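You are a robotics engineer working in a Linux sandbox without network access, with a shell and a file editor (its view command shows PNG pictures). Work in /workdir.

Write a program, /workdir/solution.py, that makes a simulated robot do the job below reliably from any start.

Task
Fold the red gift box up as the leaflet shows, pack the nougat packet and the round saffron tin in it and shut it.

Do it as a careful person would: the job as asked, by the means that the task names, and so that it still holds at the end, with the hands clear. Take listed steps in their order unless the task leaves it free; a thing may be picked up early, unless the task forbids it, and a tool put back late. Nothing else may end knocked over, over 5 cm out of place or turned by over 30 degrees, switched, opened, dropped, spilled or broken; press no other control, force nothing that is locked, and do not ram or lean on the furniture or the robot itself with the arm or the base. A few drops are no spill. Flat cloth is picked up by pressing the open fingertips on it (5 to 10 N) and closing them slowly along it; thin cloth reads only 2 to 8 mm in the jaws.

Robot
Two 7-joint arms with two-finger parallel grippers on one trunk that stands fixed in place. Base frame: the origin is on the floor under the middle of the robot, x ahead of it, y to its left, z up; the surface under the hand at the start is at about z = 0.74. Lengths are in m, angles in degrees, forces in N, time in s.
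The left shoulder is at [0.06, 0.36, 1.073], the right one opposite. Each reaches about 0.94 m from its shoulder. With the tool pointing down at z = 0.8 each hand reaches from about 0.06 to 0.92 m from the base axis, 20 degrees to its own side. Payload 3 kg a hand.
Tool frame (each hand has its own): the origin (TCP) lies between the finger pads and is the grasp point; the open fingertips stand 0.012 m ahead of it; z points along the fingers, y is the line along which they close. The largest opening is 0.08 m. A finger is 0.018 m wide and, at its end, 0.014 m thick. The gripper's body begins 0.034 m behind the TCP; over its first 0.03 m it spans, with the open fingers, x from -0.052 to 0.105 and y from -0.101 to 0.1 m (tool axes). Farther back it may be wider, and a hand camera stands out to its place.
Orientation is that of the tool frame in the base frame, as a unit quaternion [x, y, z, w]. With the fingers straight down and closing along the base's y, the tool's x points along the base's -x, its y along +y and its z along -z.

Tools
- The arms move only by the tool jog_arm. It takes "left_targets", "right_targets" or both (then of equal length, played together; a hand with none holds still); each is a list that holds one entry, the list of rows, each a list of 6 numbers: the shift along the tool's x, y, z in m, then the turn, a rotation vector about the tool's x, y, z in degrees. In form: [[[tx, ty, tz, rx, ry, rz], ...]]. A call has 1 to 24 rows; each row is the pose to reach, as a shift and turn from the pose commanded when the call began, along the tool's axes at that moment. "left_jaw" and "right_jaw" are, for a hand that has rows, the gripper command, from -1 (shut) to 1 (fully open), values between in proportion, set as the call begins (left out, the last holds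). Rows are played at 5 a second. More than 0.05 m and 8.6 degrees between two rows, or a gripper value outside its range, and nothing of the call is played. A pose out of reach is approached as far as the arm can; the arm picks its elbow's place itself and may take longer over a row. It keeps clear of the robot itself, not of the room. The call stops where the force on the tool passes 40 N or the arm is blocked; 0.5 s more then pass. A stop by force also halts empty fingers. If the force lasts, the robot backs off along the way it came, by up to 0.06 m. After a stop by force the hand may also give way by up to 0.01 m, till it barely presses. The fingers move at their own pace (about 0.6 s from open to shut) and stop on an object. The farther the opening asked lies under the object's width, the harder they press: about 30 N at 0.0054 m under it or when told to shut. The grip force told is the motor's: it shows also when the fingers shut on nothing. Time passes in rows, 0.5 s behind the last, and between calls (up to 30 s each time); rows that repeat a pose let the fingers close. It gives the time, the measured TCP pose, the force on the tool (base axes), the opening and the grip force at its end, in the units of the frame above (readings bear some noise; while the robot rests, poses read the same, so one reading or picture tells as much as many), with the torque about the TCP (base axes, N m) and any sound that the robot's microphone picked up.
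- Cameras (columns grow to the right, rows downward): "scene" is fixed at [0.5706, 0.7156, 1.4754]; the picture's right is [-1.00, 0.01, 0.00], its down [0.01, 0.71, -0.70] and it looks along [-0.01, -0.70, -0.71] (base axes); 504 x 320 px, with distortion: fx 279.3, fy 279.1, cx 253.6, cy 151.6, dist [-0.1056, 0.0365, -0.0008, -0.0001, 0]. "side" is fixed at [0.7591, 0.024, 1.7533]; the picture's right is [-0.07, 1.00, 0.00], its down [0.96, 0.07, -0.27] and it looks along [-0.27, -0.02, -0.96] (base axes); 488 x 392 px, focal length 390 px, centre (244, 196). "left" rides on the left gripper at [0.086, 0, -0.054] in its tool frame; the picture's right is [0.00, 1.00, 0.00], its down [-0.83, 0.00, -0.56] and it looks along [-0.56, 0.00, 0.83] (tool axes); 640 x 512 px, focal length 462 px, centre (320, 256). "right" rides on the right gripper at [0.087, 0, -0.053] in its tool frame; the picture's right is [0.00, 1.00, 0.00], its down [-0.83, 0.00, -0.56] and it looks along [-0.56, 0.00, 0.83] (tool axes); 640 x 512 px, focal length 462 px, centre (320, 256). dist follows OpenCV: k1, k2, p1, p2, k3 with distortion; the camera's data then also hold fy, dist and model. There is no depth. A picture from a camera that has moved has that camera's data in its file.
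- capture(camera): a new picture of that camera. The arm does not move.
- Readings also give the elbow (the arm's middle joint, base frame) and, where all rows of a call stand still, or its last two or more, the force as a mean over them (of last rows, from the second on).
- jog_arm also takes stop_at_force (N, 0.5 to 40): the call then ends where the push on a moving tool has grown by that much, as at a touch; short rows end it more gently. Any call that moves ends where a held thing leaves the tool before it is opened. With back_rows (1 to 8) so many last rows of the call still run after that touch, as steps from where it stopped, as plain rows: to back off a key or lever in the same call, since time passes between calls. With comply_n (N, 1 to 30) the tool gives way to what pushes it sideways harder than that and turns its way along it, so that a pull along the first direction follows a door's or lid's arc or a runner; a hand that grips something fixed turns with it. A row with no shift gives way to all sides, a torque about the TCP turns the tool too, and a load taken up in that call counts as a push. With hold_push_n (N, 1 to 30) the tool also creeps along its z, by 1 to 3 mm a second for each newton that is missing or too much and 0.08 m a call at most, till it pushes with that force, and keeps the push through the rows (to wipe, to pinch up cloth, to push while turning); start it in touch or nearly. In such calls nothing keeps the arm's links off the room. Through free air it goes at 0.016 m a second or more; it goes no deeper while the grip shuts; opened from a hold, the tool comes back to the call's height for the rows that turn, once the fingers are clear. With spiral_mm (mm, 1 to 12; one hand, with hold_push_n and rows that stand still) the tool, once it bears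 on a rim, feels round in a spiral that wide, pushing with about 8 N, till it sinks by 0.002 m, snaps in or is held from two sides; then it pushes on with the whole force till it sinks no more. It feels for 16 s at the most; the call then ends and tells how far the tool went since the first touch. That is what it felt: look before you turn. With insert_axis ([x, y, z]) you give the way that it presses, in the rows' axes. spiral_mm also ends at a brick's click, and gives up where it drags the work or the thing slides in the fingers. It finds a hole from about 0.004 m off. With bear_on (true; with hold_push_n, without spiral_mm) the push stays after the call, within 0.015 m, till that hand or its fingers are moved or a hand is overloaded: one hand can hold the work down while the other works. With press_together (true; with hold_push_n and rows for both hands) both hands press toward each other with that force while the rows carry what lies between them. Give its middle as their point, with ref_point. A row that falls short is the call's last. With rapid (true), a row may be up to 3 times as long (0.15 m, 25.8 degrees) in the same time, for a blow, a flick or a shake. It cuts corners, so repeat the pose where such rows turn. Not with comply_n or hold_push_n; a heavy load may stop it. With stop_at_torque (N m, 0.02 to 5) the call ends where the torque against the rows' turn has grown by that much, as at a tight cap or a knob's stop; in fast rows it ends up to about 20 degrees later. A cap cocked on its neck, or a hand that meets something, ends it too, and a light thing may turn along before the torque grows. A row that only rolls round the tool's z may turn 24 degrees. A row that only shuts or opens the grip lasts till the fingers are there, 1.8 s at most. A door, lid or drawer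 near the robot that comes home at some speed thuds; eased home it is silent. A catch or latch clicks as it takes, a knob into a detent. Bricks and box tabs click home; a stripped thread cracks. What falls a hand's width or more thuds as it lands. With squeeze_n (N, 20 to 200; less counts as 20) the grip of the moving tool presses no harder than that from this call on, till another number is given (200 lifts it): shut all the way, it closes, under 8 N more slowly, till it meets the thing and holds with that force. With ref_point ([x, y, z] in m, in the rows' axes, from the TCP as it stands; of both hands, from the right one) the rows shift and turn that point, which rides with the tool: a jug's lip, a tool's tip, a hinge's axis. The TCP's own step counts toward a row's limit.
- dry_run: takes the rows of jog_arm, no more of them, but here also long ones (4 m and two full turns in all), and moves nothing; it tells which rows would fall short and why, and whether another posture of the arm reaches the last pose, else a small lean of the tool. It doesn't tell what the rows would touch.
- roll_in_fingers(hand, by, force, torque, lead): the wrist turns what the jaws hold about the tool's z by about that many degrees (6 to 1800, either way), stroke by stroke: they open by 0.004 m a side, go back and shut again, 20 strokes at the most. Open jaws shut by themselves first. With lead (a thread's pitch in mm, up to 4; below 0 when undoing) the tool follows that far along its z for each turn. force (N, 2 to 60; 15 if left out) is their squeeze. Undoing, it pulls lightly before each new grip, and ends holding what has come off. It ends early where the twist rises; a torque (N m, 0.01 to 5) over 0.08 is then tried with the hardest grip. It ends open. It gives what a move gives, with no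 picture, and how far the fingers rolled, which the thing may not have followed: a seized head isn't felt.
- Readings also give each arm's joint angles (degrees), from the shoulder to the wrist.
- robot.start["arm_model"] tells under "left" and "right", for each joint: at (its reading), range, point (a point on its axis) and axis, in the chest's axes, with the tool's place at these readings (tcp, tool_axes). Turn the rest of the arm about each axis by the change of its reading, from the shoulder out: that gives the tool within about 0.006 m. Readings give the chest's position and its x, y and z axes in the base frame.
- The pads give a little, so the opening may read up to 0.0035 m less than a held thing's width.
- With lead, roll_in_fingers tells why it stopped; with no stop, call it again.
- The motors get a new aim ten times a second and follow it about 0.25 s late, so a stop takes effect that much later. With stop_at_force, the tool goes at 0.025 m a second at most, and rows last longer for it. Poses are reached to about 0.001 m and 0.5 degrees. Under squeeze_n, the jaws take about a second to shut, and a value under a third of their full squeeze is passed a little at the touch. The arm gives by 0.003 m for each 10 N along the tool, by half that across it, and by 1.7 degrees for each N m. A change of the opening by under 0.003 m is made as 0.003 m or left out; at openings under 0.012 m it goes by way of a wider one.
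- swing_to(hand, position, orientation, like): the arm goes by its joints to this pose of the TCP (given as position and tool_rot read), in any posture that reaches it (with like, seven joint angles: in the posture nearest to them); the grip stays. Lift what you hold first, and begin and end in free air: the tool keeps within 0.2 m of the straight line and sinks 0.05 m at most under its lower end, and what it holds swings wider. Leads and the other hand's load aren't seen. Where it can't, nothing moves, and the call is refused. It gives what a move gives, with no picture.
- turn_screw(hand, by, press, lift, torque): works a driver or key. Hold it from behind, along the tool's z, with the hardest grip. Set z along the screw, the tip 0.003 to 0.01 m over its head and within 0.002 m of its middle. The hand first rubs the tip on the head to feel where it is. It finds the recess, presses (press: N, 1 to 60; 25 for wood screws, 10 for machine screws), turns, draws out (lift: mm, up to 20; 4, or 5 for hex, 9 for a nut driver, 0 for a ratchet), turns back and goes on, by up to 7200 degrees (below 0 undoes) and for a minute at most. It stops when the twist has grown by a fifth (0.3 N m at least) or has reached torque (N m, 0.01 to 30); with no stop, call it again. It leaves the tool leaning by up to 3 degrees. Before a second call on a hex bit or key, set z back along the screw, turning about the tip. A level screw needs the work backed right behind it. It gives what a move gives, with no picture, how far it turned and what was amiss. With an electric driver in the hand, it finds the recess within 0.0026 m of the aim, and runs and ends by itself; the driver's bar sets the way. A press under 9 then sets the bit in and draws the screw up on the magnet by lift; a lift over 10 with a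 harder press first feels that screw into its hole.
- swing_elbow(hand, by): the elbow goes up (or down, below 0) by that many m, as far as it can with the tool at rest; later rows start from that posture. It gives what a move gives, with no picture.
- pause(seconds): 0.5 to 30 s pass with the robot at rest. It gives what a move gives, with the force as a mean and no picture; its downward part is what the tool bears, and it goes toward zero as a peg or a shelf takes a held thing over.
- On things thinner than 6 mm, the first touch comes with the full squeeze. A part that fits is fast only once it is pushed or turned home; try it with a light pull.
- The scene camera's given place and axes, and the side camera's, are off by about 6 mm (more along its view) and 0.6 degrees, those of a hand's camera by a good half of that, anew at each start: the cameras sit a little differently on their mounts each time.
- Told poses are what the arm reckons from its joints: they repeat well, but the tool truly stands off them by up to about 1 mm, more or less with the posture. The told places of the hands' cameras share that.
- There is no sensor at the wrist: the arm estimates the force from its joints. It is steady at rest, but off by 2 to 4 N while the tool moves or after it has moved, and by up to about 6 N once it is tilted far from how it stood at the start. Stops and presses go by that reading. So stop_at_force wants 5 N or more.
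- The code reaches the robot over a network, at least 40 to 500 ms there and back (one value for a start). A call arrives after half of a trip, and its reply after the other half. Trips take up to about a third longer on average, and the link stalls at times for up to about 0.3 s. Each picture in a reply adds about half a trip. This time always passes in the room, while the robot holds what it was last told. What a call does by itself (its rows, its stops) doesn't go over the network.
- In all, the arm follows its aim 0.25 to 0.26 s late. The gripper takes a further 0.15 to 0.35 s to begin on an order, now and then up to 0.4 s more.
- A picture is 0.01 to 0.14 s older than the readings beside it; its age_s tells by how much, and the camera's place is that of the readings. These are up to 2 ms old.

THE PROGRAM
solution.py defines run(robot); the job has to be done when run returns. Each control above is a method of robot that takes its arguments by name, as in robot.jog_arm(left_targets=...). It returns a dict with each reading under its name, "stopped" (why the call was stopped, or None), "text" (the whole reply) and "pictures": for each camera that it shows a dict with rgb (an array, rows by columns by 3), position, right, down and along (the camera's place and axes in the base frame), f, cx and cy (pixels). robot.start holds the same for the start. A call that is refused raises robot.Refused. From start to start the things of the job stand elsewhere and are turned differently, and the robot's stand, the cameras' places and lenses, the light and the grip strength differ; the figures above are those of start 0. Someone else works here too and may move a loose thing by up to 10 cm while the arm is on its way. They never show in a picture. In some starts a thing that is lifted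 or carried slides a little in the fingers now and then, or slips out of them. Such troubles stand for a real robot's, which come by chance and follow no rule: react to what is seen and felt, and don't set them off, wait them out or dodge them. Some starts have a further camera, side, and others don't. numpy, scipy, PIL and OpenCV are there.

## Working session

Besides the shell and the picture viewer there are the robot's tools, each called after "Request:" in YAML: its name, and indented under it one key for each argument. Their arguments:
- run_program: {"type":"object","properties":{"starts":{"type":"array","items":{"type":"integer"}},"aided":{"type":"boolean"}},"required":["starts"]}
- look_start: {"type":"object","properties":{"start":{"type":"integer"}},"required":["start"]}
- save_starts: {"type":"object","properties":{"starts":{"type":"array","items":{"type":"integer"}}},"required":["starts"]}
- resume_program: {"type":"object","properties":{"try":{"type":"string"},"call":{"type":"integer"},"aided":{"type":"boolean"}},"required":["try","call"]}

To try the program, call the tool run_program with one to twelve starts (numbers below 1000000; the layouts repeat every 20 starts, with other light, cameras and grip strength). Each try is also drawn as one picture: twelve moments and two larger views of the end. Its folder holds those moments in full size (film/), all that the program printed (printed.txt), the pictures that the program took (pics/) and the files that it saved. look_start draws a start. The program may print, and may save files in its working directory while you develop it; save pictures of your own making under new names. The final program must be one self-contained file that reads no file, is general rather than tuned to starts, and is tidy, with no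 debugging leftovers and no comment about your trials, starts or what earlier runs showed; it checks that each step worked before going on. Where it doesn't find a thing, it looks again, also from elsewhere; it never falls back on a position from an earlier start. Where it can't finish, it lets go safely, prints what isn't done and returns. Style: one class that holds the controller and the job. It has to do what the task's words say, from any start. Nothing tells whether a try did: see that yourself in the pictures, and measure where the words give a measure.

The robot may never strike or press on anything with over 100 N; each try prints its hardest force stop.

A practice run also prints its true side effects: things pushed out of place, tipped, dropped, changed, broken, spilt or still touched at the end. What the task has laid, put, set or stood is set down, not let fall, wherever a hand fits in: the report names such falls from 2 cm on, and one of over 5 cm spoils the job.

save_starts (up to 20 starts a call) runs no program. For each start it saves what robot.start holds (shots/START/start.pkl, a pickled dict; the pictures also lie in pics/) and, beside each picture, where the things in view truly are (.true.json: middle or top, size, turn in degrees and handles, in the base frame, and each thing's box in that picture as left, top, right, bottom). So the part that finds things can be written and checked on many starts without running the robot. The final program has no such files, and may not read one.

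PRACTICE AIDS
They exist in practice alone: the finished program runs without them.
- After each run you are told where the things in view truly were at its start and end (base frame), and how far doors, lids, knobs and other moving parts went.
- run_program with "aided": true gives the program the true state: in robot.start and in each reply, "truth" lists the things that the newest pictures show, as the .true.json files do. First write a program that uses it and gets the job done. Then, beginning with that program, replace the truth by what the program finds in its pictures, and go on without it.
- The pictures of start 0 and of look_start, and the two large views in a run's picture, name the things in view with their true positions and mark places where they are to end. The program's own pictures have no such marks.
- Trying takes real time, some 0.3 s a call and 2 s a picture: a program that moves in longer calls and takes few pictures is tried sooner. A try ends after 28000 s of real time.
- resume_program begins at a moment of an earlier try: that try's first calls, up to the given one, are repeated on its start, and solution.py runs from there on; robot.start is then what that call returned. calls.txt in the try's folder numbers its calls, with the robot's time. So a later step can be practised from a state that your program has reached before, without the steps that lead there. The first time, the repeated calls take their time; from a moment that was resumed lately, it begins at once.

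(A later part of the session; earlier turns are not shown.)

```bash
cd /workdir; wc -l src/*.py job.py; cat src/a_head.py src/b_move.py
```

```text
   162 src/a_head.py
   142 src/b_move.py
   146 src/c_see.py
   132 src/d_fetch.py
    76 src/e_hold.py
   200 src/f_walls.py
    71 src/g_sides.py
   104 src/h_pack.py
   127 src/i_lid.py
    43 src/j_job.py
  1203 job.py
  2406 total
"""Folds the red gift box, packs the nougat packet and the saffron tin in it and shuts it.

Lengths are in mm, angles in degrees, heights above the table. The box frame has its origin under
the middle of the box's base, x toward the right side wall and y toward the lid. A side of the box
and the hand that works there share one name, LEFT or RIGHT, which is also the sign of its x.
A place is (x, y, yaw) in the base frame, a pose is (position, rotation matrix) in the base frame.
"""
import re
from collections import namedtuple
from contextlib import suppress
from functools import partial

import cv2
import numpy as np
from scipy.ndimage import map_coordinates
from scipy.optimize import least_squares
from scipy.spatial.transform import Rotation

LEFT, RIGHT = -1, 1
NAME = {LEFT: "left", RIGHT: "right"}
TABLE = np.array([0, 0, 740])
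DOWN = (0, 0, -1)
SHOULDER = {LEFT: (60, 360), RIGHT: (60, -360)}

TIP = 12            # fingertips ahead of the TCP
THICK = 14          # a fingertip along the closing line
HALF_FINGER = 10.5  # half a fingertip across it

# Places where both arms reach the box well, and a posture for each arm to start folding from.
FOR_LONG_WALLS = (460, 240, -35)
FOR_EARS = (555, 275, -85)
FOR_RIGHT_WALL = (500, 315, -78)
FOR_PACKING = (490, 210, -90)
POSTURE = {LEFT: (93, -63, -85, 136, -65, 76, 90), RIGHT: (28, 25, 20, 110, -15, 46, -85)}
FAR_LIMIT = 715     # the leaflet stands beyond this x
RIGHT_LIMIT = 70    # the gift board lies to the right of this y

# The flat blank: right half of its outline, anticlockwise from the front wall's notch.
CARD = 2
HALF_OUTLINE = ((0, -106.5), (11, -118), (84.5, -118), (111, -115), (135.5, -101), (135.5, -58), (149.5, -57),
                (149.5, -54), (213.8, -51.5), (213.8, 51.5), (149.5, 54), (149.5, 57), (135.5, 58),
                (135.5, 101), (111, 115), (84.5, 116.5), (80.5, 120), (91.5, 123.5), (103.5, 131), (115, 142.5),
                (132, 167), (132, 204.5), (78.5, 224), (73.8, 231), (73.8, 264.5), (67.5, 279.5), (53, 285))
OUTLINE = np.array(HALF_OUTLINE + tuple((-x, y) for x, y in HALF_OUTLINE[:0:-1]))
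# A strip along the foot of the finished box, at its front and right.
FOOT = np.array([(-87, -57), (87, -57), (87, 57), (67, 57), (67, -37), (-87, -37)])
# Pairs of inner corners of the blank, as spots for the left and the right fingertips.
CAGES = (((-146.5, 72), (146.5, -72)), ((-85, 242), (146.5, -73)), ((-146.5, -72), (146.5, 72)),
         ((-146.5, -73), (85, 242)), ((-126, 129), (126, 129)))
CAGES += tuple(cage[::-1] for cage in CAGES)


class Trouble(Exception):
    """A step did not go as it should."""


class Stopped(Trouble):
    """A hand has met something that stopped it."""


class Slipped(Trouble):
    """What was carried has left the fingers."""


def cos_sin(angle):
    return np.cos(np.radians(angle)), np.sin(np.radians(angle))


def turned(axis, angle):
    return Rotation.from_rotvec(np.multiply(axis, angle), degrees=True).as_matrix()


def about_x(angle):
    return turned((1, 0, 0), angle)


def about_y(angle):
    return turned((0, 1, 0), angle)


def about_z(angle):
    return turned((0, 0, 1), angle)


def wrapped(angle):
    return (angle + 180) % 360 - 180


def fingers_down(camera, lean=0, roll=0):
    """Hand with its camera toward an azimuth, its body leaning toward the camera's side."""
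    return about_z(camera) @ np.diag([1.0, -1, -1]) @ about_y(-lean) @ about_x(roll)


def mirrored(side, camera, lean=0):
    """fingers_down as given for the right side, or its mirror image on the left."""
    return fingers_down(camera if side == RIGHT else 180 - camera, lean)


def to_base(place, points):
    return np.asarray(points, float) @ about_z(place[2]).T + (place[0], place[1], 0)


def to_frame(place, points):
    return (np.asarray(points, float) - (place[0], place[1], 0)) @ about_z(place[2])


def at_height(points, z):
    points = np.asarray(points, float)
    return np.concatenate([points, np.full(points.shape[:-1] + (1,), float(z))], axis=-1)


def grid(xs, ys, zs):
    """Points at all combinations of these coordinates, each a number or a sequence."""
    return np.stack(np.meshgrid(xs, ys, zs, indexing="ij"), axis=-1).astype(float)


def edge_samples(polygon):
    """Rows (x, y, normal x, normal y) along the sides of an anticlockwise polygon."""
    samples = []
    for a, b in zip(polygon, np.roll(polygon, -1, axis=0)):
        length = np.linalg.norm(b - a)
        along = (b - a) / length
        samples += [(*(a + s * along), along[1], -along[0]) for s in np.arange(7, length - 6, 4)]
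    return np.array(samples)


# Edges that stand out against the mat: of the blank but for its white tabs, of its side panels
# alone, and of the foot of the finished box at its front and right.
BLANK_EDGES = np.array([e for e in edge_samples(OUTLINE) if abs(e[0]) < 213 or abs(e[1]) < 16])
PANEL_EDGES = BLANK_EDGES[np.abs(BLANK_EDGES[:, 0]) > 150]
FOOT_EDGES = np.array([e for e in edge_samples(FOOT) if e[2] > e[3]])


def nougat_print(along, across):
    """1 on the green strips of the packet's top, -1 on the white label between them."""
    return (np.abs(along) < 42) * ((np.abs(np.abs(across) - 21.7) < 2.8) * 1 - (np.abs(across) < 18))


def tin_print(along, across):
    """-1 on the gold ring of the tin's lid, 1 on the red on both sides of it."""
    off = np.abs(np.hypot(along, across) - 21.1)
    return (np.abs(off - 2.1) < 0.6) * 1 - (off < 0.6)


# A gift is known by the print on its top. The hand takes it off_middle toward the front wall and
# lets it go over its slot in the box, as low as the gripper's body can get between the walls.
Gift = namedtuple("Gift", "name width height tint pattern contrast yaws off_middle slot roll tips_z")
NOUGAT = Gift("nougat packet", 50, 20, "greenness", nougat_print, 0.14, range(90, 270, 3), 10, (-31, 5), 6, 16)
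TIN = Gift("saffron tin", 51, 18, "redness", tin_print, 0.18, (180,), 0, (29, -3), -3, 25.5)
BOARD = 9


class GiftBoxJob:
    """The controller of both arms and the job that they do."""

    def __init__(self, robot):
        self.robot = robot
        self.reading = robot.start
        self.aim = {hand: self.measured(hand) for hand in NAME}
        self.mount_error = {}
        self.box = None

    # ---- Moving ----

    def measured(self, hand):
        position = np.array(self.reading[NAME[hand] + "_position"]) * 1000 - TABLE
        return position, Rotation.from_quat(self.reading[NAME[hand] + "_tool_rot"]).as_matrix()

    def force(self, hand):
        """Force on a hand along the box's axes."""
        return np.array(self.reading[NAME[hand] + "_force"]) @ about_z(self.box[2])

    def opening(self, hand):
        return self.reading[NAME[hand] + "_grip_width"] * 1000

    def pose(self, point, rotation, tool_point=(0, 0, TIP), frame=None):
        """Pose that puts a point of the tool at a point of the box frame, or of another frame."""
        frame = self.box if frame is None else frame
        position = np.array(point, float) - rotation @ np.array(tool_point, float)
        return to_base(frame, position), about_z(frame[2]) @ rotation

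    def touching(self, point, rotation, toward):
        """Pose that puts the edge of the shut fingertips that leads along toward at a point."""
        lead = np.clip(6 * rotation.T @ toward, -1, 1)
        return self.pose(point, rotation, (HALF_FINGER * lead[0], THICK * lead[1], TIP))

    def shifted(self, hand, shift):
        """The hand's present aim, shifted along the box's axes."""
        position, rotation = self.aim[hand]
        return position + about_z(self.box[2]) @ shift, rotation

    def rows_through(self, ways, step, turn):
        """Cuts each hand's way into as many rows as the longest needs."""
        rows = {hand: [] for hand in ways}
        starts = {hand: self.aim[hand] for hand in ways}
        for goals in zip(*ways.values()):
            goals = dict(zip(ways, goals))
            shifts = {h: goals[h][0] - starts[h][0] for h in ways}
            spins = {h: Rotation.from_matrix(starts[h][1].T @ goals[h][1]).as_rotvec(degrees=True)
                     for h in ways}
            size = max(max(np.linalg.norm(shifts[h]) / step, np.linalg.norm(spins[h]) / turn)
                       for h in ways)
            count = max(1, int(np.ceil(size - 1e-6)))
            for share in np.arange(1, count + 1) / count:
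                for h in ways:
                    rows[h].append((starts[h][0] + share * shifts[h],
                                    starts[h][1] @ turned(spins[h], share)))
            starts = goals
        return rows

    def move(self, ways, step=40, turn=8, jaw=None, carrying=False, **options):
        """Takes hands through their poses; step and turn are the most that one row may cover."""
        rows = self.rows_through(ways, step, turn)
        while any(rows.values()):
            call = dict(options)
            for hand, poses in rows.items():
                position, rotation = self.aim[hand]
                call[NAME[hand] + "_targets"] = [[
                    ((p - position) @ rotation / 1000).tolist()
                    + Rotation.from_matrix(rotation.T @ r).as_rotvec(degrees=True).tolist()
                    for p, r in poses[:24]]]
                if jaw is not None:
                    call[NAME[hand] + "_jaw"] = float(np.clip(jaw / 40 - 1, -1, 1))
            self.reading = self.robot.jog_arm(**call)
            stop = self.reading["stopped"]
            if not stop:
                self.aim.update({hand: poses[:24][-1] for hand, poses in rows.items()})
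                rows = {hand: poses[24:] for hand, poses in rows.items()}
                if "out of reach" in self.reading["text"]:
                    raise Trouble("a pose is out of reach")
                continue
            meant, self.aim = self.aim, {hand: self.measured(hand) for hand in NAME}
            for idle in NAME.keys() - rows.keys():
                if np.linalg.norm(meant[idle][0] - self.aim[idle][0]) > 1.5:
                    self.go(idle, meant[idle], step=1.5)
            if "left the tool" not in stop:
                raise Stopped(stop)
            if carrying:
                raise Slipped(stop)
            # Card that slides between the jaws ends a call too: go on from the row after.
            row = re.search(r"row (\d+)", stop)
            played = int(row.group(1)) if row else 1
            rest = {hand: poses[played:] for hand, poses in rows.items()}
            rows = self.rows_through(rest, step, turn)

    def go(self, hand, *poses, **options):
        self.move({hand: poses}, **options)

    def set_jaw(self, hand, jaw, rows=3, **options):
        self.go(hand, *[self.aim[hand]] * rows, jaw=jaw, **options)

    def wait(self, seconds):
        self.reading = self.robot.pause(seconds=seconds)

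    def swing(self, hand, pose, posture=None):
        """Goes to a pose by the joints, which also makes it the pose that later rows start from."""
        self.reading = self.robot.swing_to(
            hand=NAME[hand], position=((pose[0] + TABLE) / 1000).tolist(),
            orientation=Rotation.from_matrix(pose[1]).as_quat().tolist(),
            like=list(posture or self.reading[NAME[hand] + "_joint angles"]))
        self.aim[hand] = pose
        if self.reading["stopped"]:
            self.aim = {h: self.measured(h) for h in NAME}
            raise Stopped(self.reading["stopped"])

    def set_elbow(self, hand):
        """Brings the elbow to the height at which the wrist has room for the folds."""
        rise = (1.21 if hand == LEFT else 1.25) - self.reading[NAME[hand] + "_elbow"][2]
        if abs(rise) > 0.015:
            self.reading = self.robot.swing_elbow(hand=NAME[hand], by=float(rise))

    def press(self, hand, pose_at, newtons):
        """Lowers a hand from just above a surface till it bears on it with about that force."""
        free, depth = self.force(hand)[2], 4
        for _ in range(5):
            self.go(hand, pose_at(-depth), step=1.5)
            missing = newtons - (self.force(hand)[2] - free)
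            if missing < 2.5:
                return
            depth += min(6, missing / 2.3)
        raise Trouble("nothing to press on")

    def feel_mat(self, hand, pose):
        """Touches the mat from just above a pose on it; returns how far above that pose it is free."""
        with suppress(Stopped):
            self.go(hand, (pose[0] - (0, 0, 1.5), pose[1]), step=1.2)
        return self.measured(hand)[0][2] - pose[0][2] + 0.3

    def rise(self, hand, z, **options):
        """Takes a hand straight up to at least this height."""
        position, rotation = self.aim[hand]
        self.go(hand, (at_height(position[:2], max(z, position[2])), rotation), step=25, **options)

    def insist(self, hand, act, worked, complaint):
        """Has a hand do something till the check after it says that it has worked."""
        for _ in range(3):
            try:
                act()
            except Stopped:
                self.rise(hand, 120)
            if worked():
                return
        raise Trouble(complaint)
```

```bash
cd /workdir; cat src/c_see.py src/d_fetch.py
```

```text
    # ---- Seeing ----

    @staticmethod
    def as_view(camera, picture):
        """A picture with its camera's data, and where it shows red card and green mat."""
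        rgb = cv2.GaussianBlur(picture["rgb"].astype(np.float32), (0, 0), 0.8) + 8
        red, green, blue = np.log(rgb).transpose(2, 0, 1)
        mat = (red - green < -0.03) & (green - (red + blue) / 2 > 0.07)
        return dict(picture, camera=camera, smooth=rgb, card=red - green > 0.42, mat=mat,
                    redness=red - green, greenness=np.maximum(green - np.maximum(red, blue), 0),
                    position=np.array(picture["position"]) * 1000 - TABLE,
                    axes=np.array([picture["right"], picture["down"], picture["along"]]).T)

    def look(self, *cameras):
        """Views of the given hands or fixed cameras, taken once the arms have come to rest."""
        self.wait(0.7)
        views = []
        for camera in cameras:
            name = NAME.get(camera, camera)
            picture = self.robot.capture(camera=name)["pictures"][name]
            views.append(self.as_view(name, picture))
        return views

    def optics(self, view, errors=None):
        """The camera's place and axes, put right by what is known of its mount's error."""
        error = (self.mount_error if errors is None else errors).get(view["camera"], np.zeros(6))
        return view["position"] + view["axes"] @ error[:3], view["axes"] @ turned(error[3:], 1)

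    def project(self, view, points):
        """Pixels of points in the base frame; far outside the picture where out of view."""
        position, axes = self.optics(view)
        x, y, depth = np.moveaxis((points - position) @ axes, -1, 0)
        x, y = x / np.maximum(depth, 1e-3), y / np.maximum(depth, 1e-3)
        r2 = np.minimum(x * x + y * y, 2)
        k1, k2 = view.get("dist", (0, 0))[:2]
        scale = 1 + k1 * r2 + k2 * r2 * r2
        return np.stack([view["cx"] + view["f"] * x * scale,
                         view["cy"] + view.get("fy", view["f"]) * y * scale], axis=-1)

    def on_plane(self, view, pixels, z, errors=None):
        """Points at height z that a hand's camera shows at these pixels."""
        position, axes = self.optics(view, errors)
        rays = at_height((pixels - (view["cx"], view["cy"])) / view["f"], 1) @ axes.T
        return position + rays * (z - position[2]) / rays[..., 2:]

    def sample(self, view, image, points, outside=0.0):
        column, row = np.moveaxis(self.project(view, points) - 0.5, -1, 0)
        return map_coordinates(image.astype(np.float32), [row, column], order=1, cval=outside)

    def search(self, views, outline, border, yaws):
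        """How well card fills an outline on the table with mat along its border, and where best."""
        def cells(points, yaw):
            return (to_base((reach, reach, yaw), at_height(points, 0))[:, :2] / cell).round().astype(np.int32)

        cell, reach = 5, 320
        xs, ys = np.arange(0, 1100, cell), np.arange(-600, 900, cell)
        table = at_height(np.stack(np.meshgrid(xs, ys), axis=-1), CARD)
        evidence = np.clip(sum(self.sample(v, v["card"] * 1.0 - v["mat"], table) for v in views), -1, 1)
        best = (-np.inf, None)
        for yaw in yaws:
            shape = np.zeros((2 * reach // cell + 1,) * 2, np.float32)
            cv2.polylines(shape, [cells(border, yaw)], False, -1, 9)
            cv2.fillPoly(shape, [cells(outline, yaw)], 1)
            score = cv2.matchTemplate(evidence, shape, cv2.TM_CCORR) / np.abs(shape).sum()
            row, column = np.unravel_index(score.argmax(), score.shape)
            if score.max() > best[0]:
                best = (score.max(), (xs[column] + reach, ys[row] + reach, yaw))
        return best

    def find_edges(self, view, points, normals, z, reach):
        """Pixels where card gives way to mat, within reach of the expected edge points."""
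        offsets = np.linspace(-reach, reach, 33)
        lines = to_base(self.box, at_height(points[:, None] + normals[:, None] * offsets[:, None], z))
        card, mat = (self.sample(view, view[kind], lines) for kind in ("card", "mat"))
        pixels = np.linalg.norm(np.diff(self.project(view, lines[:, [0, -1]]), axis=1)[:, 0], axis=1)
        unclear = (1 - card - mat).mean(axis=1)
        clear = (card[:, :3].min(axis=1) > 0.9) & (mat[:, -3:].min(axis=1) > 0.9) \
            & (unclear * pixels < 4 + pixels / reach)
        redness = self.sample(view, view["smooth"][..., 0] - view["smooth"][..., 1], lines[clear])
        inner, outer = redness[:, :3].mean(axis=1), redness[:, -3:].mean(axis=1)
        share = (redness > (inner + outer)[:, None] / 2).mean(axis=1)
        edges = points[clear] + normals[clear] * (2 * share[:, None] - 1) * reach
        return clear, self.project(view, to_base(self.box, at_height(edges, z)))

    def fit_box(self, views, edges, z=CARD, reaches=(14, 7, 4), calibrate=False):
        """Moves the box's place onto the edges in view; returns how many edge points agree.

        With calibrate, the views of one camera from several sides also give its mount's error.
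        """
        points, normals = edges[:, :2], edges[:, 2:]
        cameras = sorted({view["camera"] for view in views}) if calibrate else []
        spread = np.tile([2.5, 2.5, 2.5, 0.3, 0.3, 0.3], len(cameras))
        before = np.array(self.box, float)

        def errors_of(unknowns):
            return dict(self.mount_error, **dict(zip(cameras, unknowns[3:].reshape(-1, 6))))

        def misfit(unknowns, found):
            gaps = [((to_frame(unknowns[:3], self.on_plane(view, pixels, z, errors_of(unknowns)))
                      [:, :2] - points[clear]) * normals[clear]).sum(axis=1)
                    for view, (clear, pixels) in zip(views, found)]
            return np.concatenate([(unknowns[:3] - before) / 20, unknowns[3:] / spread] + gaps)

        unknowns = np.concatenate([before] + [self.mount_error.get(c, np.zeros(6)) for c in cameras])
        for reach in reaches:
            found = [self.find_edges(view, points, normals, z, reach) for view in views]
            fit = least_squares(misfit, unknowns, args=(found,), loss="soft_l1", f_scale=1.0)
            unknowns = fit.x
            self.box, self.mount_error = tuple(unknowns[:3]), errors_of(unknowns)
        return int((np.abs(fit.fun[len(unknowns):]) < (1.5 if self.mount_error else 4)).sum())

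    def refit(self, edges=PANEL_EDGES, hands=(LEFT, RIGHT), z=CARD):
        """Corrects the box's place by what the hands see, if that is enough; returns their views."""
        before, views = self.box, self.look(*hands)
        if self.fit_box(views, edges, z, reaches=(12, 6, 3)) < 15:
            self.box = before
        return dict(zip(hands, views))

    def shows(self, view, points):
        """How much of card, and of mat, a picture shows at each of these points of the box frame."""
        return [self.sample(view, view[kind], to_base(self.box, points)) for kind in ("card", "mat")]

    def bare(self, hand, points):
        """Whether a hand sees the mat, not card, at these points of the box frame."""
        card, mat = self.shows(*self.look(hand), points)
        return mat.mean() > 2 * card.mean()

    def spot(self, view, gift, middle, reach, floors):
        """Contrast and place of a gift's print near a point, as it lies at one of these heights."""
        cell = 0.7
        steps = np.arange(-reach - 50, reach + 50, cell)
        plane = np.stack(np.meshgrid(middle[0] + steps, middle[1] + steps), axis=-1)
        patch = at_height(np.stack(np.meshgrid(*[np.arange(-70, 71) * cell] * 2), axis=-1), 0)
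        best = (-np.inf, None)
        for floor in floors:
            tint = self.sample(view, view[gift.tint], at_height(plane, floor + gift.height))
            for yaw in gift.yaws:
                along, across, _ = np.moveaxis(patch @ about_z(yaw), -1, 0)
                pattern = gift.pattern(along, across)
                weights = pattern / np.where(pattern > 0, (pattern > 0).sum(), (pattern < 0).sum())
                contrast = cv2.matchTemplate(tint, weights.astype(np.float32), cv2.TM_CCORR)
                row, column = np.unravel_index(contrast.argmax(), contrast.shape)
                if contrast.max() > best[0]:
                    best = (contrast.max(), (*plane[row + 70, column + 70], yaw))
        return best

    # ---- Bringing the flat blank to where both arms reach it ----

    def hover(self, goals):
        """Takes upright hands to poses in free air, turning each the way its wrist allows."""
        def azimuth(rotation):
            return (np.degrees(np.arctan2(rotation[1, 0], rotation[0, 0])) - 45) % 360 + 45

        self.move({hand: [((self.aim[hand][0] + position) / 2,
                           fingers_down((azimuth(self.aim[hand][1]) + azimuth(rotation)) / 2)),
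                          (position, rotation)]
                   for hand, (position, rotation) in goals.items()}, jaw=0)

    def locate_blank(self):
        """Finds the flat blank, looking again from above where the first pictures are not enough."""
        for ahead, apart in ((None, None), (480, 220), (400, 380), (600, 300)):
            if ahead:
                self.hover({hand: (np.array([ahead, 60 - hand * apart, 340.0]),
                                   fingers_down(180 + 45 * hand)) for hand in NAME})
            views = self.look(LEFT, RIGHT, "scene")
            match, self.box = self.search(views, OUTLINE, [*OUTLINE, OUTLINE[0]], range(-180, 180, 3))
            if match > 0.45 and self.fit_box(views[:2], BLANK_EDGES) > 40:
                return
        raise Trouble("the flat box is not to be seen")

    def confirm_blank(self):
        known = np.array(self.box)
        if self.fit_box(self.look(LEFT, RIGHT), BLANK_EDGES) < 20 or np.abs(self.box - known).max() > 8:
            raise Trouble("the flat box is no longer where it was")

    def route(self):
        """Places that lead the blank to FOR_LONG_WALLS, clear of the leaflet and the board."""
        def excess(place):
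            corners = to_base(place, at_height(OUTLINE, 0))
            return np.array([max(0, corners[:, 0].max() - FAR_LIMIT),
                             min(0, corners[:, 1].min() - RIGHT_LIMIT), 0])

        start = np.array(self.box)
        way = FOR_LONG_WALLS - start
        way[2] = wrapped(way[2])
        count = int(max(np.hypot(*way[:2]) / 8, abs(way[2]) / 3)) + 1
        places = []
        for share in np.linspace(0, 1, count + 1):
            place = start + share * way
            allowed = np.abs(excess(start)) * max(0, 1 - 1.5 * share)
            places.append(place - excess(place) + np.clip(excess(place), -allowed, allowed))
        return places

    def strain(self, cage, place):
        """By how many mm the hands at a cage would be outside easy reach or too near the leaflet."""
        left, right = to_base(place, at_height(cage, 0))[:, :2]
        slant = np.degrees(np.arctan2(abs(left[0] - right[0]), left[1] - right[1]))
        reach = np.linalg.norm(left - SHOULDER[LEFT]), np.linalg.norm(right - SHOULDER[RIGHT])
        far = max(FAR_LIMIT, to_base(self.box, at_height(OUTLINE, 0))[:, 0].max()) - 75
        return max(360 - min(reach), max(reach) - 770, 350 - min(left[0], right[0]), 3 * (slant - 50),
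                   8 * (max(left[0], right[0]) - far))

    def plan_drag(self):
        """The cage that takes the blank farthest along its route, and that part of the route."""
        places = self.route()
        strains = np.array([[self.strain(cage, place) for place in places] for cage in CAGES])
        limit = max(0, strains.min(axis=0).max() + 10)
        lengths = np.cumprod(strains <= limit, axis=1).sum(axis=1)
        best = max(range(len(CAGES)), key=lambda i: (lengths[i], -strains[i, :lengths[i] or 1].max()))
        return CAGES[best], places[:lengths[best]]

    def drag_blank(self):
        """Sets a fingertip into two opposite corners of the blank and slides it between them."""
        cage, places = self.plan_drag()
        middle_yaw = places[len(places) // 2][2]
        turns = {hand: fingers_down(0 if abs(wrapped(middle_yaw - 235 - 25 * hand)) < 90 else 180)
                 for hand in NAME}
        low = dict.fromkeys(NAME, 0.0)

        def spots(*stations):
            ways = {hand: [] for hand in NAME}
            for hand, spot, other in zip(NAME, np.array(cage), np.array(cage[::-1])):
                for gap, z, frame in stations:
                    point = at_height(spot + gap * np.sign(spot - other), z + low[hand])
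                    ways[hand].append(self.pose(point, turns[hand], frame=frame))
            return ways

        self.hover({hand: way[0] for hand, way in spots((8, 140, None)).items()})
        with suppress(Trouble):
            for height in (40, 6):
                self.confirm_blank()
                self.move(spots((8, height, None)), step=20)
            for first in range(0, len(places), 9):
                for hand, (pose,) in spots((1 if first else 8, 0, None)).items():
                    low[hand] += self.feel_mat(hand, pose)
                self.move(spots((1 if first else 8, 0, None)))
                self.move(spots(*[(1, 0, place) for place in places[first:first + 9]]), step=4.5, turn=5)
                self.box = tuple(places[first:first + 9][-1])
        self.move({hand: [self.shifted(hand, (0, 0, z)) for z in (5, 160)] for hand in NAME}, jaw=0)

    def survey_blank(self):
        """Looks at the blank from three sides with each hand, for its place and the cameras'."""
        x, y = np.clip(self.box[:2], (420, 0), (570, 300))
        views = []
        for swivel in (-60, 0, 60):
            self.hover({LEFT: (np.array([x + 10, y + 135, 180]), fingers_down(160 + swivel)),
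                        RIGHT: (np.array([x + 10, y - 135, 180]), fingers_down(260 - swivel))})
            views += self.look(LEFT, RIGHT)
        return self.fit_box(views, BLANK_EDGES, reaches=(14, 10, 7, 4), calibrate=True) > 300

    def pin_blank(self):
        """Takes up the posture for folding; returns whether the left hand then holds the base down."""
        upright = {hand: (self.aim[hand], self.reading[NAME[hand] + "_joint angles"]) for hand in NAME}
        self.swing(LEFT, self.pose((0, 60, 200), fingers_down(90, 20)), POSTURE[LEFT])
        self.swing(RIGHT, self.pose((27, -140, 200), fingers_down(0)), POSTURE[RIGHT])
        with suppress(Trouble):
            self.hold_base()
            self.go(RIGHT, self.pose((27, -138, 150), fingers_down(0)), jaw=0)
            self.confirm_blank()
            return True
        self.rise(LEFT, 200)
        for hand in (RIGHT, LEFT):
            self.swing(hand, *upright[hand])
        return False

    def fetch_blank(self):
        for _ in range(10):
            self.mount_error = {}
            self.locate_blank()
            if not self.survey_blank():
                continue
            off = np.subtract(self.box, FOR_LONG_WALLS)
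            if np.hypot(*off[:2]) > 15 or abs(wrapped(off[2])) > 4:
                self.drag_blank()
            elif self.pin_blank():
                return
        raise Trouble("the flat box does not come to where both hands reach it")
```

```bash
cd /workdir; cat src/e_hold.py src/f_walls.py src/g_sides.py
```

```text
    # ---- Holding and sliding the box ----

    def hold_base(self):
        """The left hand presses on the base, out of the front wall's way."""
        rotation = fingers_down(90, 24)

        def over(z):
            return self.touching((0, 44, z), rotation, DOWN)

        self.go(LEFT, self.pose((0, 45, 110), rotation), over(8), jaw=60)
        self.press(LEFT, over, 21)

    def hold_panel(self, hand):
        """A hand presses on the flat side panel of its side."""
        rotation = mirrored(hand, 0, 22)

        def over(z):
            return self.touching((hand * 178, 0, z), rotation, DOWN)

        self.go(hand, self.pose((hand * 190, -10, 110), rotation), over(8), jaw=76)
        self.press(hand, over, 22)

    def hold_rim(self, hand):
        """A hand presses on the top of its side wall, leaning out of the wing's way."""
        rotation = mirrored(hand, 0, 55)

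        def over(z):
            return self.touching((hand * x, -30, 63.5 + z), rotation, DOWN)

        self.go(hand, self.pose((hand * 140, -30, 130), rotation), jaw=30)
        for x in (83, 86, 80):
            self.go(hand, over(10))
            self.press(hand, over, 18)
            if self.measured(hand)[0][2] > over(-3.5)[0][2]:
                return
        raise Trouble("the hand finds no hold on a side wall")

    def stop_pressing(self, hand):
        self.go(hand, *[self.shifted(hand, (hand * x, 0, z))
                        for x, z in ((0, 11), (0, 11), (25, 18), (30, 115))])

    def at_front_wall(self, hand, y=-57, z=50, x=45, frame=None):
        return self.pose((hand * x, y, z), mirrored(hand, 0, 22), (0, 0, 0), frame)

    def holds_card(self, hand):
        return 0.9 < self.opening(hand) < 4.5

    def pinch_front(self, hand):
        """A hand takes the front wall between its fingers, which also sets that wall upright."""
        self.go(hand, self.at_front_wall(hand, -70, 130, 170), self.at_front_wall(hand, -66, 100),
                self.at_front_wall(hand, -64, 50), jaw=40)
        self.go(hand, *[self.at_front_wall(hand)] * 2, jaw=16, step=3)
        self.set_jaw(hand, 8, rows=2)
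        self.set_jaw(hand, 0, squeeze_n=30)
        self.go(hand, self.at_front_wall(hand, z=48), step=1)
        if not self.holds_card(hand):
            raise Trouble("the front wall is not between the fingers")

    def release_front(self, hand):
        self.go(hand, *[self.at_front_wall(hand)] * 4, self.at_front_wall(hand, -60, 100),
                self.at_front_wall(hand, -70, 130, 170), jaw=28)

    def slide(self, goal, grip):
        """The left hand, posed by grip in each frame, slides the box; the right keeps beside it."""
        start = np.array(self.box)
        places = [start + share * (goal - start) for share in np.linspace(0, 1, 9)[1:]]
        beside, rotation = to_frame(start, self.aim[RIGHT][0]), about_z(-start[2]) @ self.aim[RIGHT][1]
        self.move({LEFT: [grip(place) for place in places],
                   RIGHT: [self.pose(beside, rotation, (0, 0, 0), place) for place in places]},
                  step=10, turn=4)
        self.box = goal

    def slide_by_front(self, goal):
        self.slide(goal, lambda place: self.at_front_wall(LEFT, frame=place))
        self.go(LEFT, self.at_front_wall(LEFT, z=48))

    # ---- Front and back wall, ears ----

    def feel_edge(self, hand, finger, outward, expected):
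        """Slides a fingertip over the mat to a flap's edge; returns its distance and the mat's z."""
        self.go(hand, finger(expected + 12, 5))
        low = self.feel_mat(hand, finger(expected + 12, 0))
        self.go(hand, finger(expected + 12, low), finger(expected + 7, low), step=2)
        free = self.force(hand) @ outward
        for distance in np.arange(expected + 6, expected - 8, -1):
            self.go(hand, finger(distance, low))
            push = self.force(hand) @ outward - free
            if push > 4.5:
                return distance + push / 3, low
        return expected, low

    def lift_edge(self, hand, rotation, hinge, outward, length, top=90, lean=0):
        """Raises a flat flap by its free edge, with the back of a finger.

        A first push on the edge bends the crease a little; the second gets well under the edge.
        """
        hinge, outward = at_height(hinge, 0), at_height(outward, 0)
        axis = np.cross((0, 0, 1), outward)
        back = -np.sign(rotation[:, 1] @ outward)

        def finger(distance, z, up=0, tilt=0):
            return self.pose(hinge + distance * outward + (0, 0, z), turned(axis, tilt - 1.5) @ rotation,
                             (0, back * (THICK + 0.26 * up), TIP - up))

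        def bitten(angle):
            c, s = cos_sin(angle)
            return finger((radius + np.interp(angle, (25, 50), (0, 1.5))) * c, 1.5 + radius * s, 6,
                          np.interp(angle, (25, 65), (0, lean)))

        for overlap in (3.5, 5, 2.5, 6.5, 4):
            felt, low = self.feel_edge(hand, finger, outward, length)
            hinge += (felt - length) * outward
            radius = length - overlap
            arc = [cos_sin(angle) for angle in (0, 2, 5, 9, 14, 20, 26, 32) + (38,) * 13]
            with suppress(Stopped):
                self.go(hand, finger(radius + 0.5, low),
                        *[finger(radius * c, low + radius * s) for c, s in arc])
                self.go(hand, finger(length + 6, low + radius * 0.55), finger(length + 8, low + 4),
                        finger(length + 7, low + 0.5), step=8)
                radius = length - 2.5
                self.go(hand, finger(length + 2, low + 0.5),
                        bitten(np.degrees(np.arcsin((low + 5) / radius))), step=2)
                self.go(hand, *[bitten(a) for a in (9, 13, 19, 26, 33, *range(40, top + 1, 10))], step=12)
                beneath = grid(range(30, 49, 6), range(-36, 37, 12), 0) @ np.array([outward, axis, DOWN])
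                if self.bare(hand, hinge * np.abs(outward) + beneath):
                    return
            self.go(hand, finger(length + 12, 65))
        raise Trouble("a flap does not come up from the table")

    def fold_front_wall(self):
        """Raises the front wall and creases it far over, so that it springs back to upright."""
        def pushing(angle, radius=44, swivel=1, rise=0):
            c, s = cos_sin(angle)
            rotation = about_x(np.interp(angle, (70, 130), (10, 15))) @ fingers_down(-90 * swivel)
            return self.touching((27, -57 - radius * c, 1 + radius * s + rise), rotation, (0, 1, 0))

        self.lift_edge(RIGHT, fingers_down(0), (27, -56), (0, -1), 60, top=70, lean=12)
        self.go(RIGHT, *[pushing(72, swivel=share) for share in np.linspace(0, 1, 10)],
                *[pushing(angle) for angle in range(80, 151, 10)])
        self.wait(9)
        self.go(RIGHT, *[pushing(angle) for angle in (130, 110, 90)], pushing(70, 50),
                pushing(60, 70), pushing(60, 70, rise=50))

    def raise_back_wall(self):
        """Takes the tuck flap and leads the lid over the box, which draws the back wall up."""
        rotation = fingers_down(180)

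        def tips(y, z):
            return self.pose((-15, y, z), rotation)

        def leading(wall, lid):
            (c1, s1), (c2, s2) = cos_sin(wall), cos_sin(wall + lid)
            taut = np.interp(wall, (0, 40), (110, 112.5))
            return self.pose((-15, 56 + 62 * c1 + taut * c2, 1 + 62 * s1 + taut * s2),
                             about_x(np.clip(wall - 120, 0, 20)) @ rotation, (0, 0, TIP + 26))

        self.go(LEFT, self.pose((0, 50, 60), fingers_down(90, 20)), tips(303, 100), jaw=0)
        self.set_elbow(LEFT)
        self.hold_panel(RIGHT)
        self.refit(BLANK_EDGES[BLANK_EDGES[:, 1] > -55])
        self.lift_edge(LEFT, rotation, (-15, 228), (0, 1), 53)
        self.go(LEFT, tips(275, 40), tips(298, 30), tips(298, 62), step=12)
        self.go(LEFT, tips(262, 62), tips(262, 28), tips(250, 28), tips(238, 30), tips(226, 30),
                jaw=34, step=10)
        self.set_jaw(LEFT, 0, rows=4, squeeze_n=20)
        if not self.holds_card(LEFT):
            raise Trouble("the tuck flap is not between the fingers")
        self.go(LEFT, *[leading(0, lid) for lid in (5, 15, 25)],
                *[leading(wall, 20) for wall in (*range(10, 131, 10), *[135] * 8, *range(130, 69, -10))],
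                step=25)
        self.go(LEFT, *[self.aim[LEFT]] * 3, self.shifted(LEFT, (0, 0, 65)), jaw=40)

    def crease_back_wall(self):
        """Pushes the back wall far over from behind, so that it springs back to upright."""
        def pushing(angle, gap=0, rise=0):
            c, s = cos_sin(angle)
            rotation = fingers_down(90, np.interp(angle, (80, 125), (38, 15)))
            return self.touching((10, 57 + 54 * c + gap, 1 + 54 * s + rise), rotation, (0, -1, 0))

        self.go(LEFT, self.pose((0, 190, 260), fingers_down(135, 10)), pushing(75, 100, 120),
                pushing(75, 60), pushing(75, 15), jaw=30)
        self.go(LEFT, *[pushing(angle) for angle in (*range(80, 141, 10), 151)], step=10)
        self.wait(9)
        self.go(LEFT, *[pushing(angle) for angle in range(140, 79, -10)], pushing(75, 60),
                pushing(75, 100, 120), self.pose((0, 190, 270), fingers_down(135, 10)))
        if not self.bare(LEFT, grid(range(-40, 41, 10), range(110, 171, 10), 0)):
            raise Trouble("the back wall does not stay up")
        self.go(LEFT, self.pose((-30, -70, 270), fingers_down(180)))

    def turn_for_ears(self):
        """The left hand slides the box by its front wall to where the ears are within reach."""
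        def tips(y, z, frame=None):
            return self.pose((-30, y, z), fingers_down(180), frame=frame)

        self.set_elbow(LEFT)
        self.go(LEFT, tips(-64, 90), tips(-62, 40), jaw=40)
        self.go(LEFT, tips(-57, 40), step=3)
        self.set_jaw(LEFT, 0, rows=4, squeeze_n=20)
        if not self.holds_card(LEFT):
            raise Trouble("the front wall is not between the fingers")
        self.stop_pressing(RIGHT)
        self.slide(FOR_EARS, lambda place: tips(-57, 40.5, place))
        self.hold_panel(RIGHT)
        self.go(LEFT, *[tips(-57, 40)] * 3, tips(-77, 42), tips(-95, 42), tips(-85, 50),
                tips(-80, 100), jaw=40)

    def fold_front_ear(self, hand):
        def pushing(angle, gap=0, rise=0):
            slant = np.interp(angle, (55, 105), (1, 0))
            z = np.interp(angle, (0, 30, 60), (17, 18, 22)) + rise
            radius, off = np.interp(angle, (90, 135), (39, 41)), 1 + gap
            c, s = cos_sin(angle)
            return self.pose((hand * (83.5 + radius * c + off * s), -60 + radius * s - off * c, z),
                             fingers_down(-90, 9 * slant, -15 * slant * hand),
                             (-HALF_FINGER * np.clip((90 - angle) / 15, -1, 1), hand * THICK, TIP))

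        self.set_elbow(hand)
        self.go(hand, pushing(0, 32, 80), jaw=0)
        self.refit()
        self.go(hand, pushing(0, 32), pushing(0, 14))
        self.go(hand, *[pushing(angle) for angle in range(0, 166, 15)], step=10)
        self.wait(4)
        self.go(hand, *[pushing(angle) for angle in (150, 135, 120, *range(110, 69, -5))],
                pushing(70, 5, 80), step=15)

    def fold_back_ear(self, hand):
        """The inner face of the rear finger hooks the ear from behind, below the lid's wing."""
        def hooking(angle, out=0, gap=0, rise=0):
            c, s = cos_sin(angle)
            radius, off = np.interp(angle, (0, 30, 90, 110), (45, 42, 42, 38)) + out, 1 + gap
            rotation = mirrored(hand, -min(angle, 90), np.interp(angle, (10, 30, 70), (38, 28, 12)))
            return self.pose((hand * (83.5 + radius * c + off * s), 59.5 - radius * s + off * c,
                              np.interp(angle, (10, 30), (32, 28)) + rise), rotation,
                             (-9 * np.clip((angle - 90) / 20, 0, 1), -hand * 25, TIP))

        self.set_elbow(hand)
        self.go(hand, self.pose((hand * 190, -50, 95), mirrored(hand, 0, 15)), hooking(0, 45, 26, 40),
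                hooking(0, 35, 26), hooking(0, 0, 26), hooking(0, 0, 12), jaw=50)
        self.go(hand, *[hooking(angle) for angle in (*range(0, 151, 15), 160)], step=10)
        self.wait(5)
        self.go(hand, *[hooking(angle) for angle in (140, 120, 110, *range(100, 69, -5))],
                hooking(70, 3, 5, 72), step=12)

    def ear_stands(self, hand, end):
        """Whether an ear's pale cut edge runs along the side of the base, from its front or back end."""
        self.go(hand, self.pose((hand * 150, -70, 110), fingers_down(-90)), jaw=0)
        across = grid(hand * np.arange(66, 94, 0.5), end * np.arange(32, 47, 2), 55)
        card, mat = self.shows(self.refit()[hand], across)
        return (1 - card - mat).max(axis=0).mean() > 0.6

    def fold_ears(self, hand):
        """One hand folds both ears of its side while the other presses on its panel."""
        for fold, end in ((self.fold_front_ear, -1), (self.fold_back_ear, 1)):
            self.insist(hand, partial(fold, hand), partial(self.ear_stands, hand, end),
                        "an ear does not stay folded in")
        self.stop_pressing(-hand)
        self.set_elbow(hand)
        self.hold_panel(hand)

    def straighten_walls(self):
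        """Pushes the front and the back wall upright again, as the ears have levered them out."""
        def tips(y, z, face=1):
            return self.pose((-40, y, z), fingers_down(-90), (-HALF_FINGER * face, 0, TIP))

        self.set_elbow(LEFT)
        self.go(LEFT, self.pose((-150, -70, 110), fingers_down(-90)), jaw=0)
        self.refit()
        self.go(LEFT, tips(-105, 100), tips(-105, 38))
        self.go(LEFT, tips(-91, 38), tips(-59, 38), step=6)
        self.go(LEFT, tips(-72, 38), step=1.5)
        self.go(LEFT, tips(-90, 100), tips(-70, 260), tips(185, 260, -1), tips(185, 180, -1))
        self.go(LEFT, tips(130, 185, -1), tips(100, 195, -1), tips(30, 195, -1), step=12)
        self.go(LEFT, tips(90, 195, -1), step=5)
        self.go(LEFT, tips(100, 260, -1), self.pose((-230, -20, 260), fingers_down(-90)),
                self.pose((-230, -20, 130), fingers_down(-90)))

    # ---- Side walls ----

    def click_tabs(self, hand, astride):
        """Presses on a doubled side wall with the palm; returns what was heard.

        Tight jaws bring the tabs over their slots, loose ones let the inner half slide down.
        """
        heard = ""
        for jaw in (7, 5, 8, 5, 8, 5, 8):
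            for newtons in (None, 15, 28, 28):
                if "click" in heard:
                    return heard
                with suppress(Stopped):
                    if newtons:
                        self.set_jaw(hand, None, rows=8, hold_push_n=newtons, bear_on=True)
                    else:
                        self.go(hand, *[astride] * 8, jaw=jaw)
                heard += self.reading["text"]
        return heard

    def fold_side_wall(self, hand):
        """Raises a side panel, rolls its inner half over the ears and clicks its tabs home."""
        rotation = fingers_down(-90)

        def finger(x, z, jaw=0, y=-3):
            return self.pose((hand * x, y, z), rotation, (0, hand * (THICK + jaw / 2), TIP))

        def curling(outer, inner, jaw):
            x, z = ((86, 1) + 61.5 * np.array(cos_sin(outer)) + 5 * np.array(cos_sin(outer + inner / 2))
                    + 45 * np.array(cos_sin(outer + inner)) + cos_sin(outer + inner - 90))
            return finger(x, z, jaw)

        def astride(x, z):
            return self.pose((hand * x, -3, z), rotation)

        self.go(hand, finger(220, 130, y=-20), jaw=0)
        self.refit(PANEL_EDGES[PANEL_EDGES[:, 0] * hand > 0])
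        self.go(hand, finger(220, 60, y=-20))
        if hand == LEFT:
            self.set_elbow(hand)
        self.lift_edge(hand, rotation, (hand * 150, -20), (hand, 0), 62, top=80)
        for jaw, angles in ((0, ((5, 78), (20, 70), (30, 66), (40, 62))), (14, ((50, 60),)),
                            (28, ((62, 58),)), (42, ((75, 60),)), (52, ((88, 68), (90, 80), (90, 90)))):
            self.go(hand, *[curling(outer, inner, jaw) for outer, inner in angles], jaw=jaw, step=12)
        for angle in (10, 35, 55, 70, 82):
            c, s = cos_sin(angle)
            jaw = 7.5 + 44 * c
            self.go(hand, *[astride(88 - jaw / 2, max(65 - 46 * s, 21))] * 2, jaw=jaw, step=8,
                    squeeze_n=20)
        heard = self.click_tabs(hand, astride(84, 21))
        self.go(hand, *[astride(84, 21)] * 4, astride(84, 125), jaw=24)
        heard += self.reading["text"]
        self.swing(hand, self.pose((hand * 170, -40, 140), rotation))
        if "click" not in heard:
            raise Trouble("the tabs of a side wall do not click in")

    def fold_left_wall(self):
        self.stop_pressing(RIGHT)
        self.refit()
        self.pinch_front(RIGHT)
        self.fold_side_wall(LEFT)

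    def fold_right_wall(self):
        self.pinch_front(LEFT)
        self.release_front(RIGHT)
        self.slide_by_front(FOR_RIGHT_WALL)
        self.set_elbow(LEFT)
        self.fold_side_wall(RIGHT)
        self.slide_by_front(FOR_PACKING)
        self.release_front(LEFT)
```

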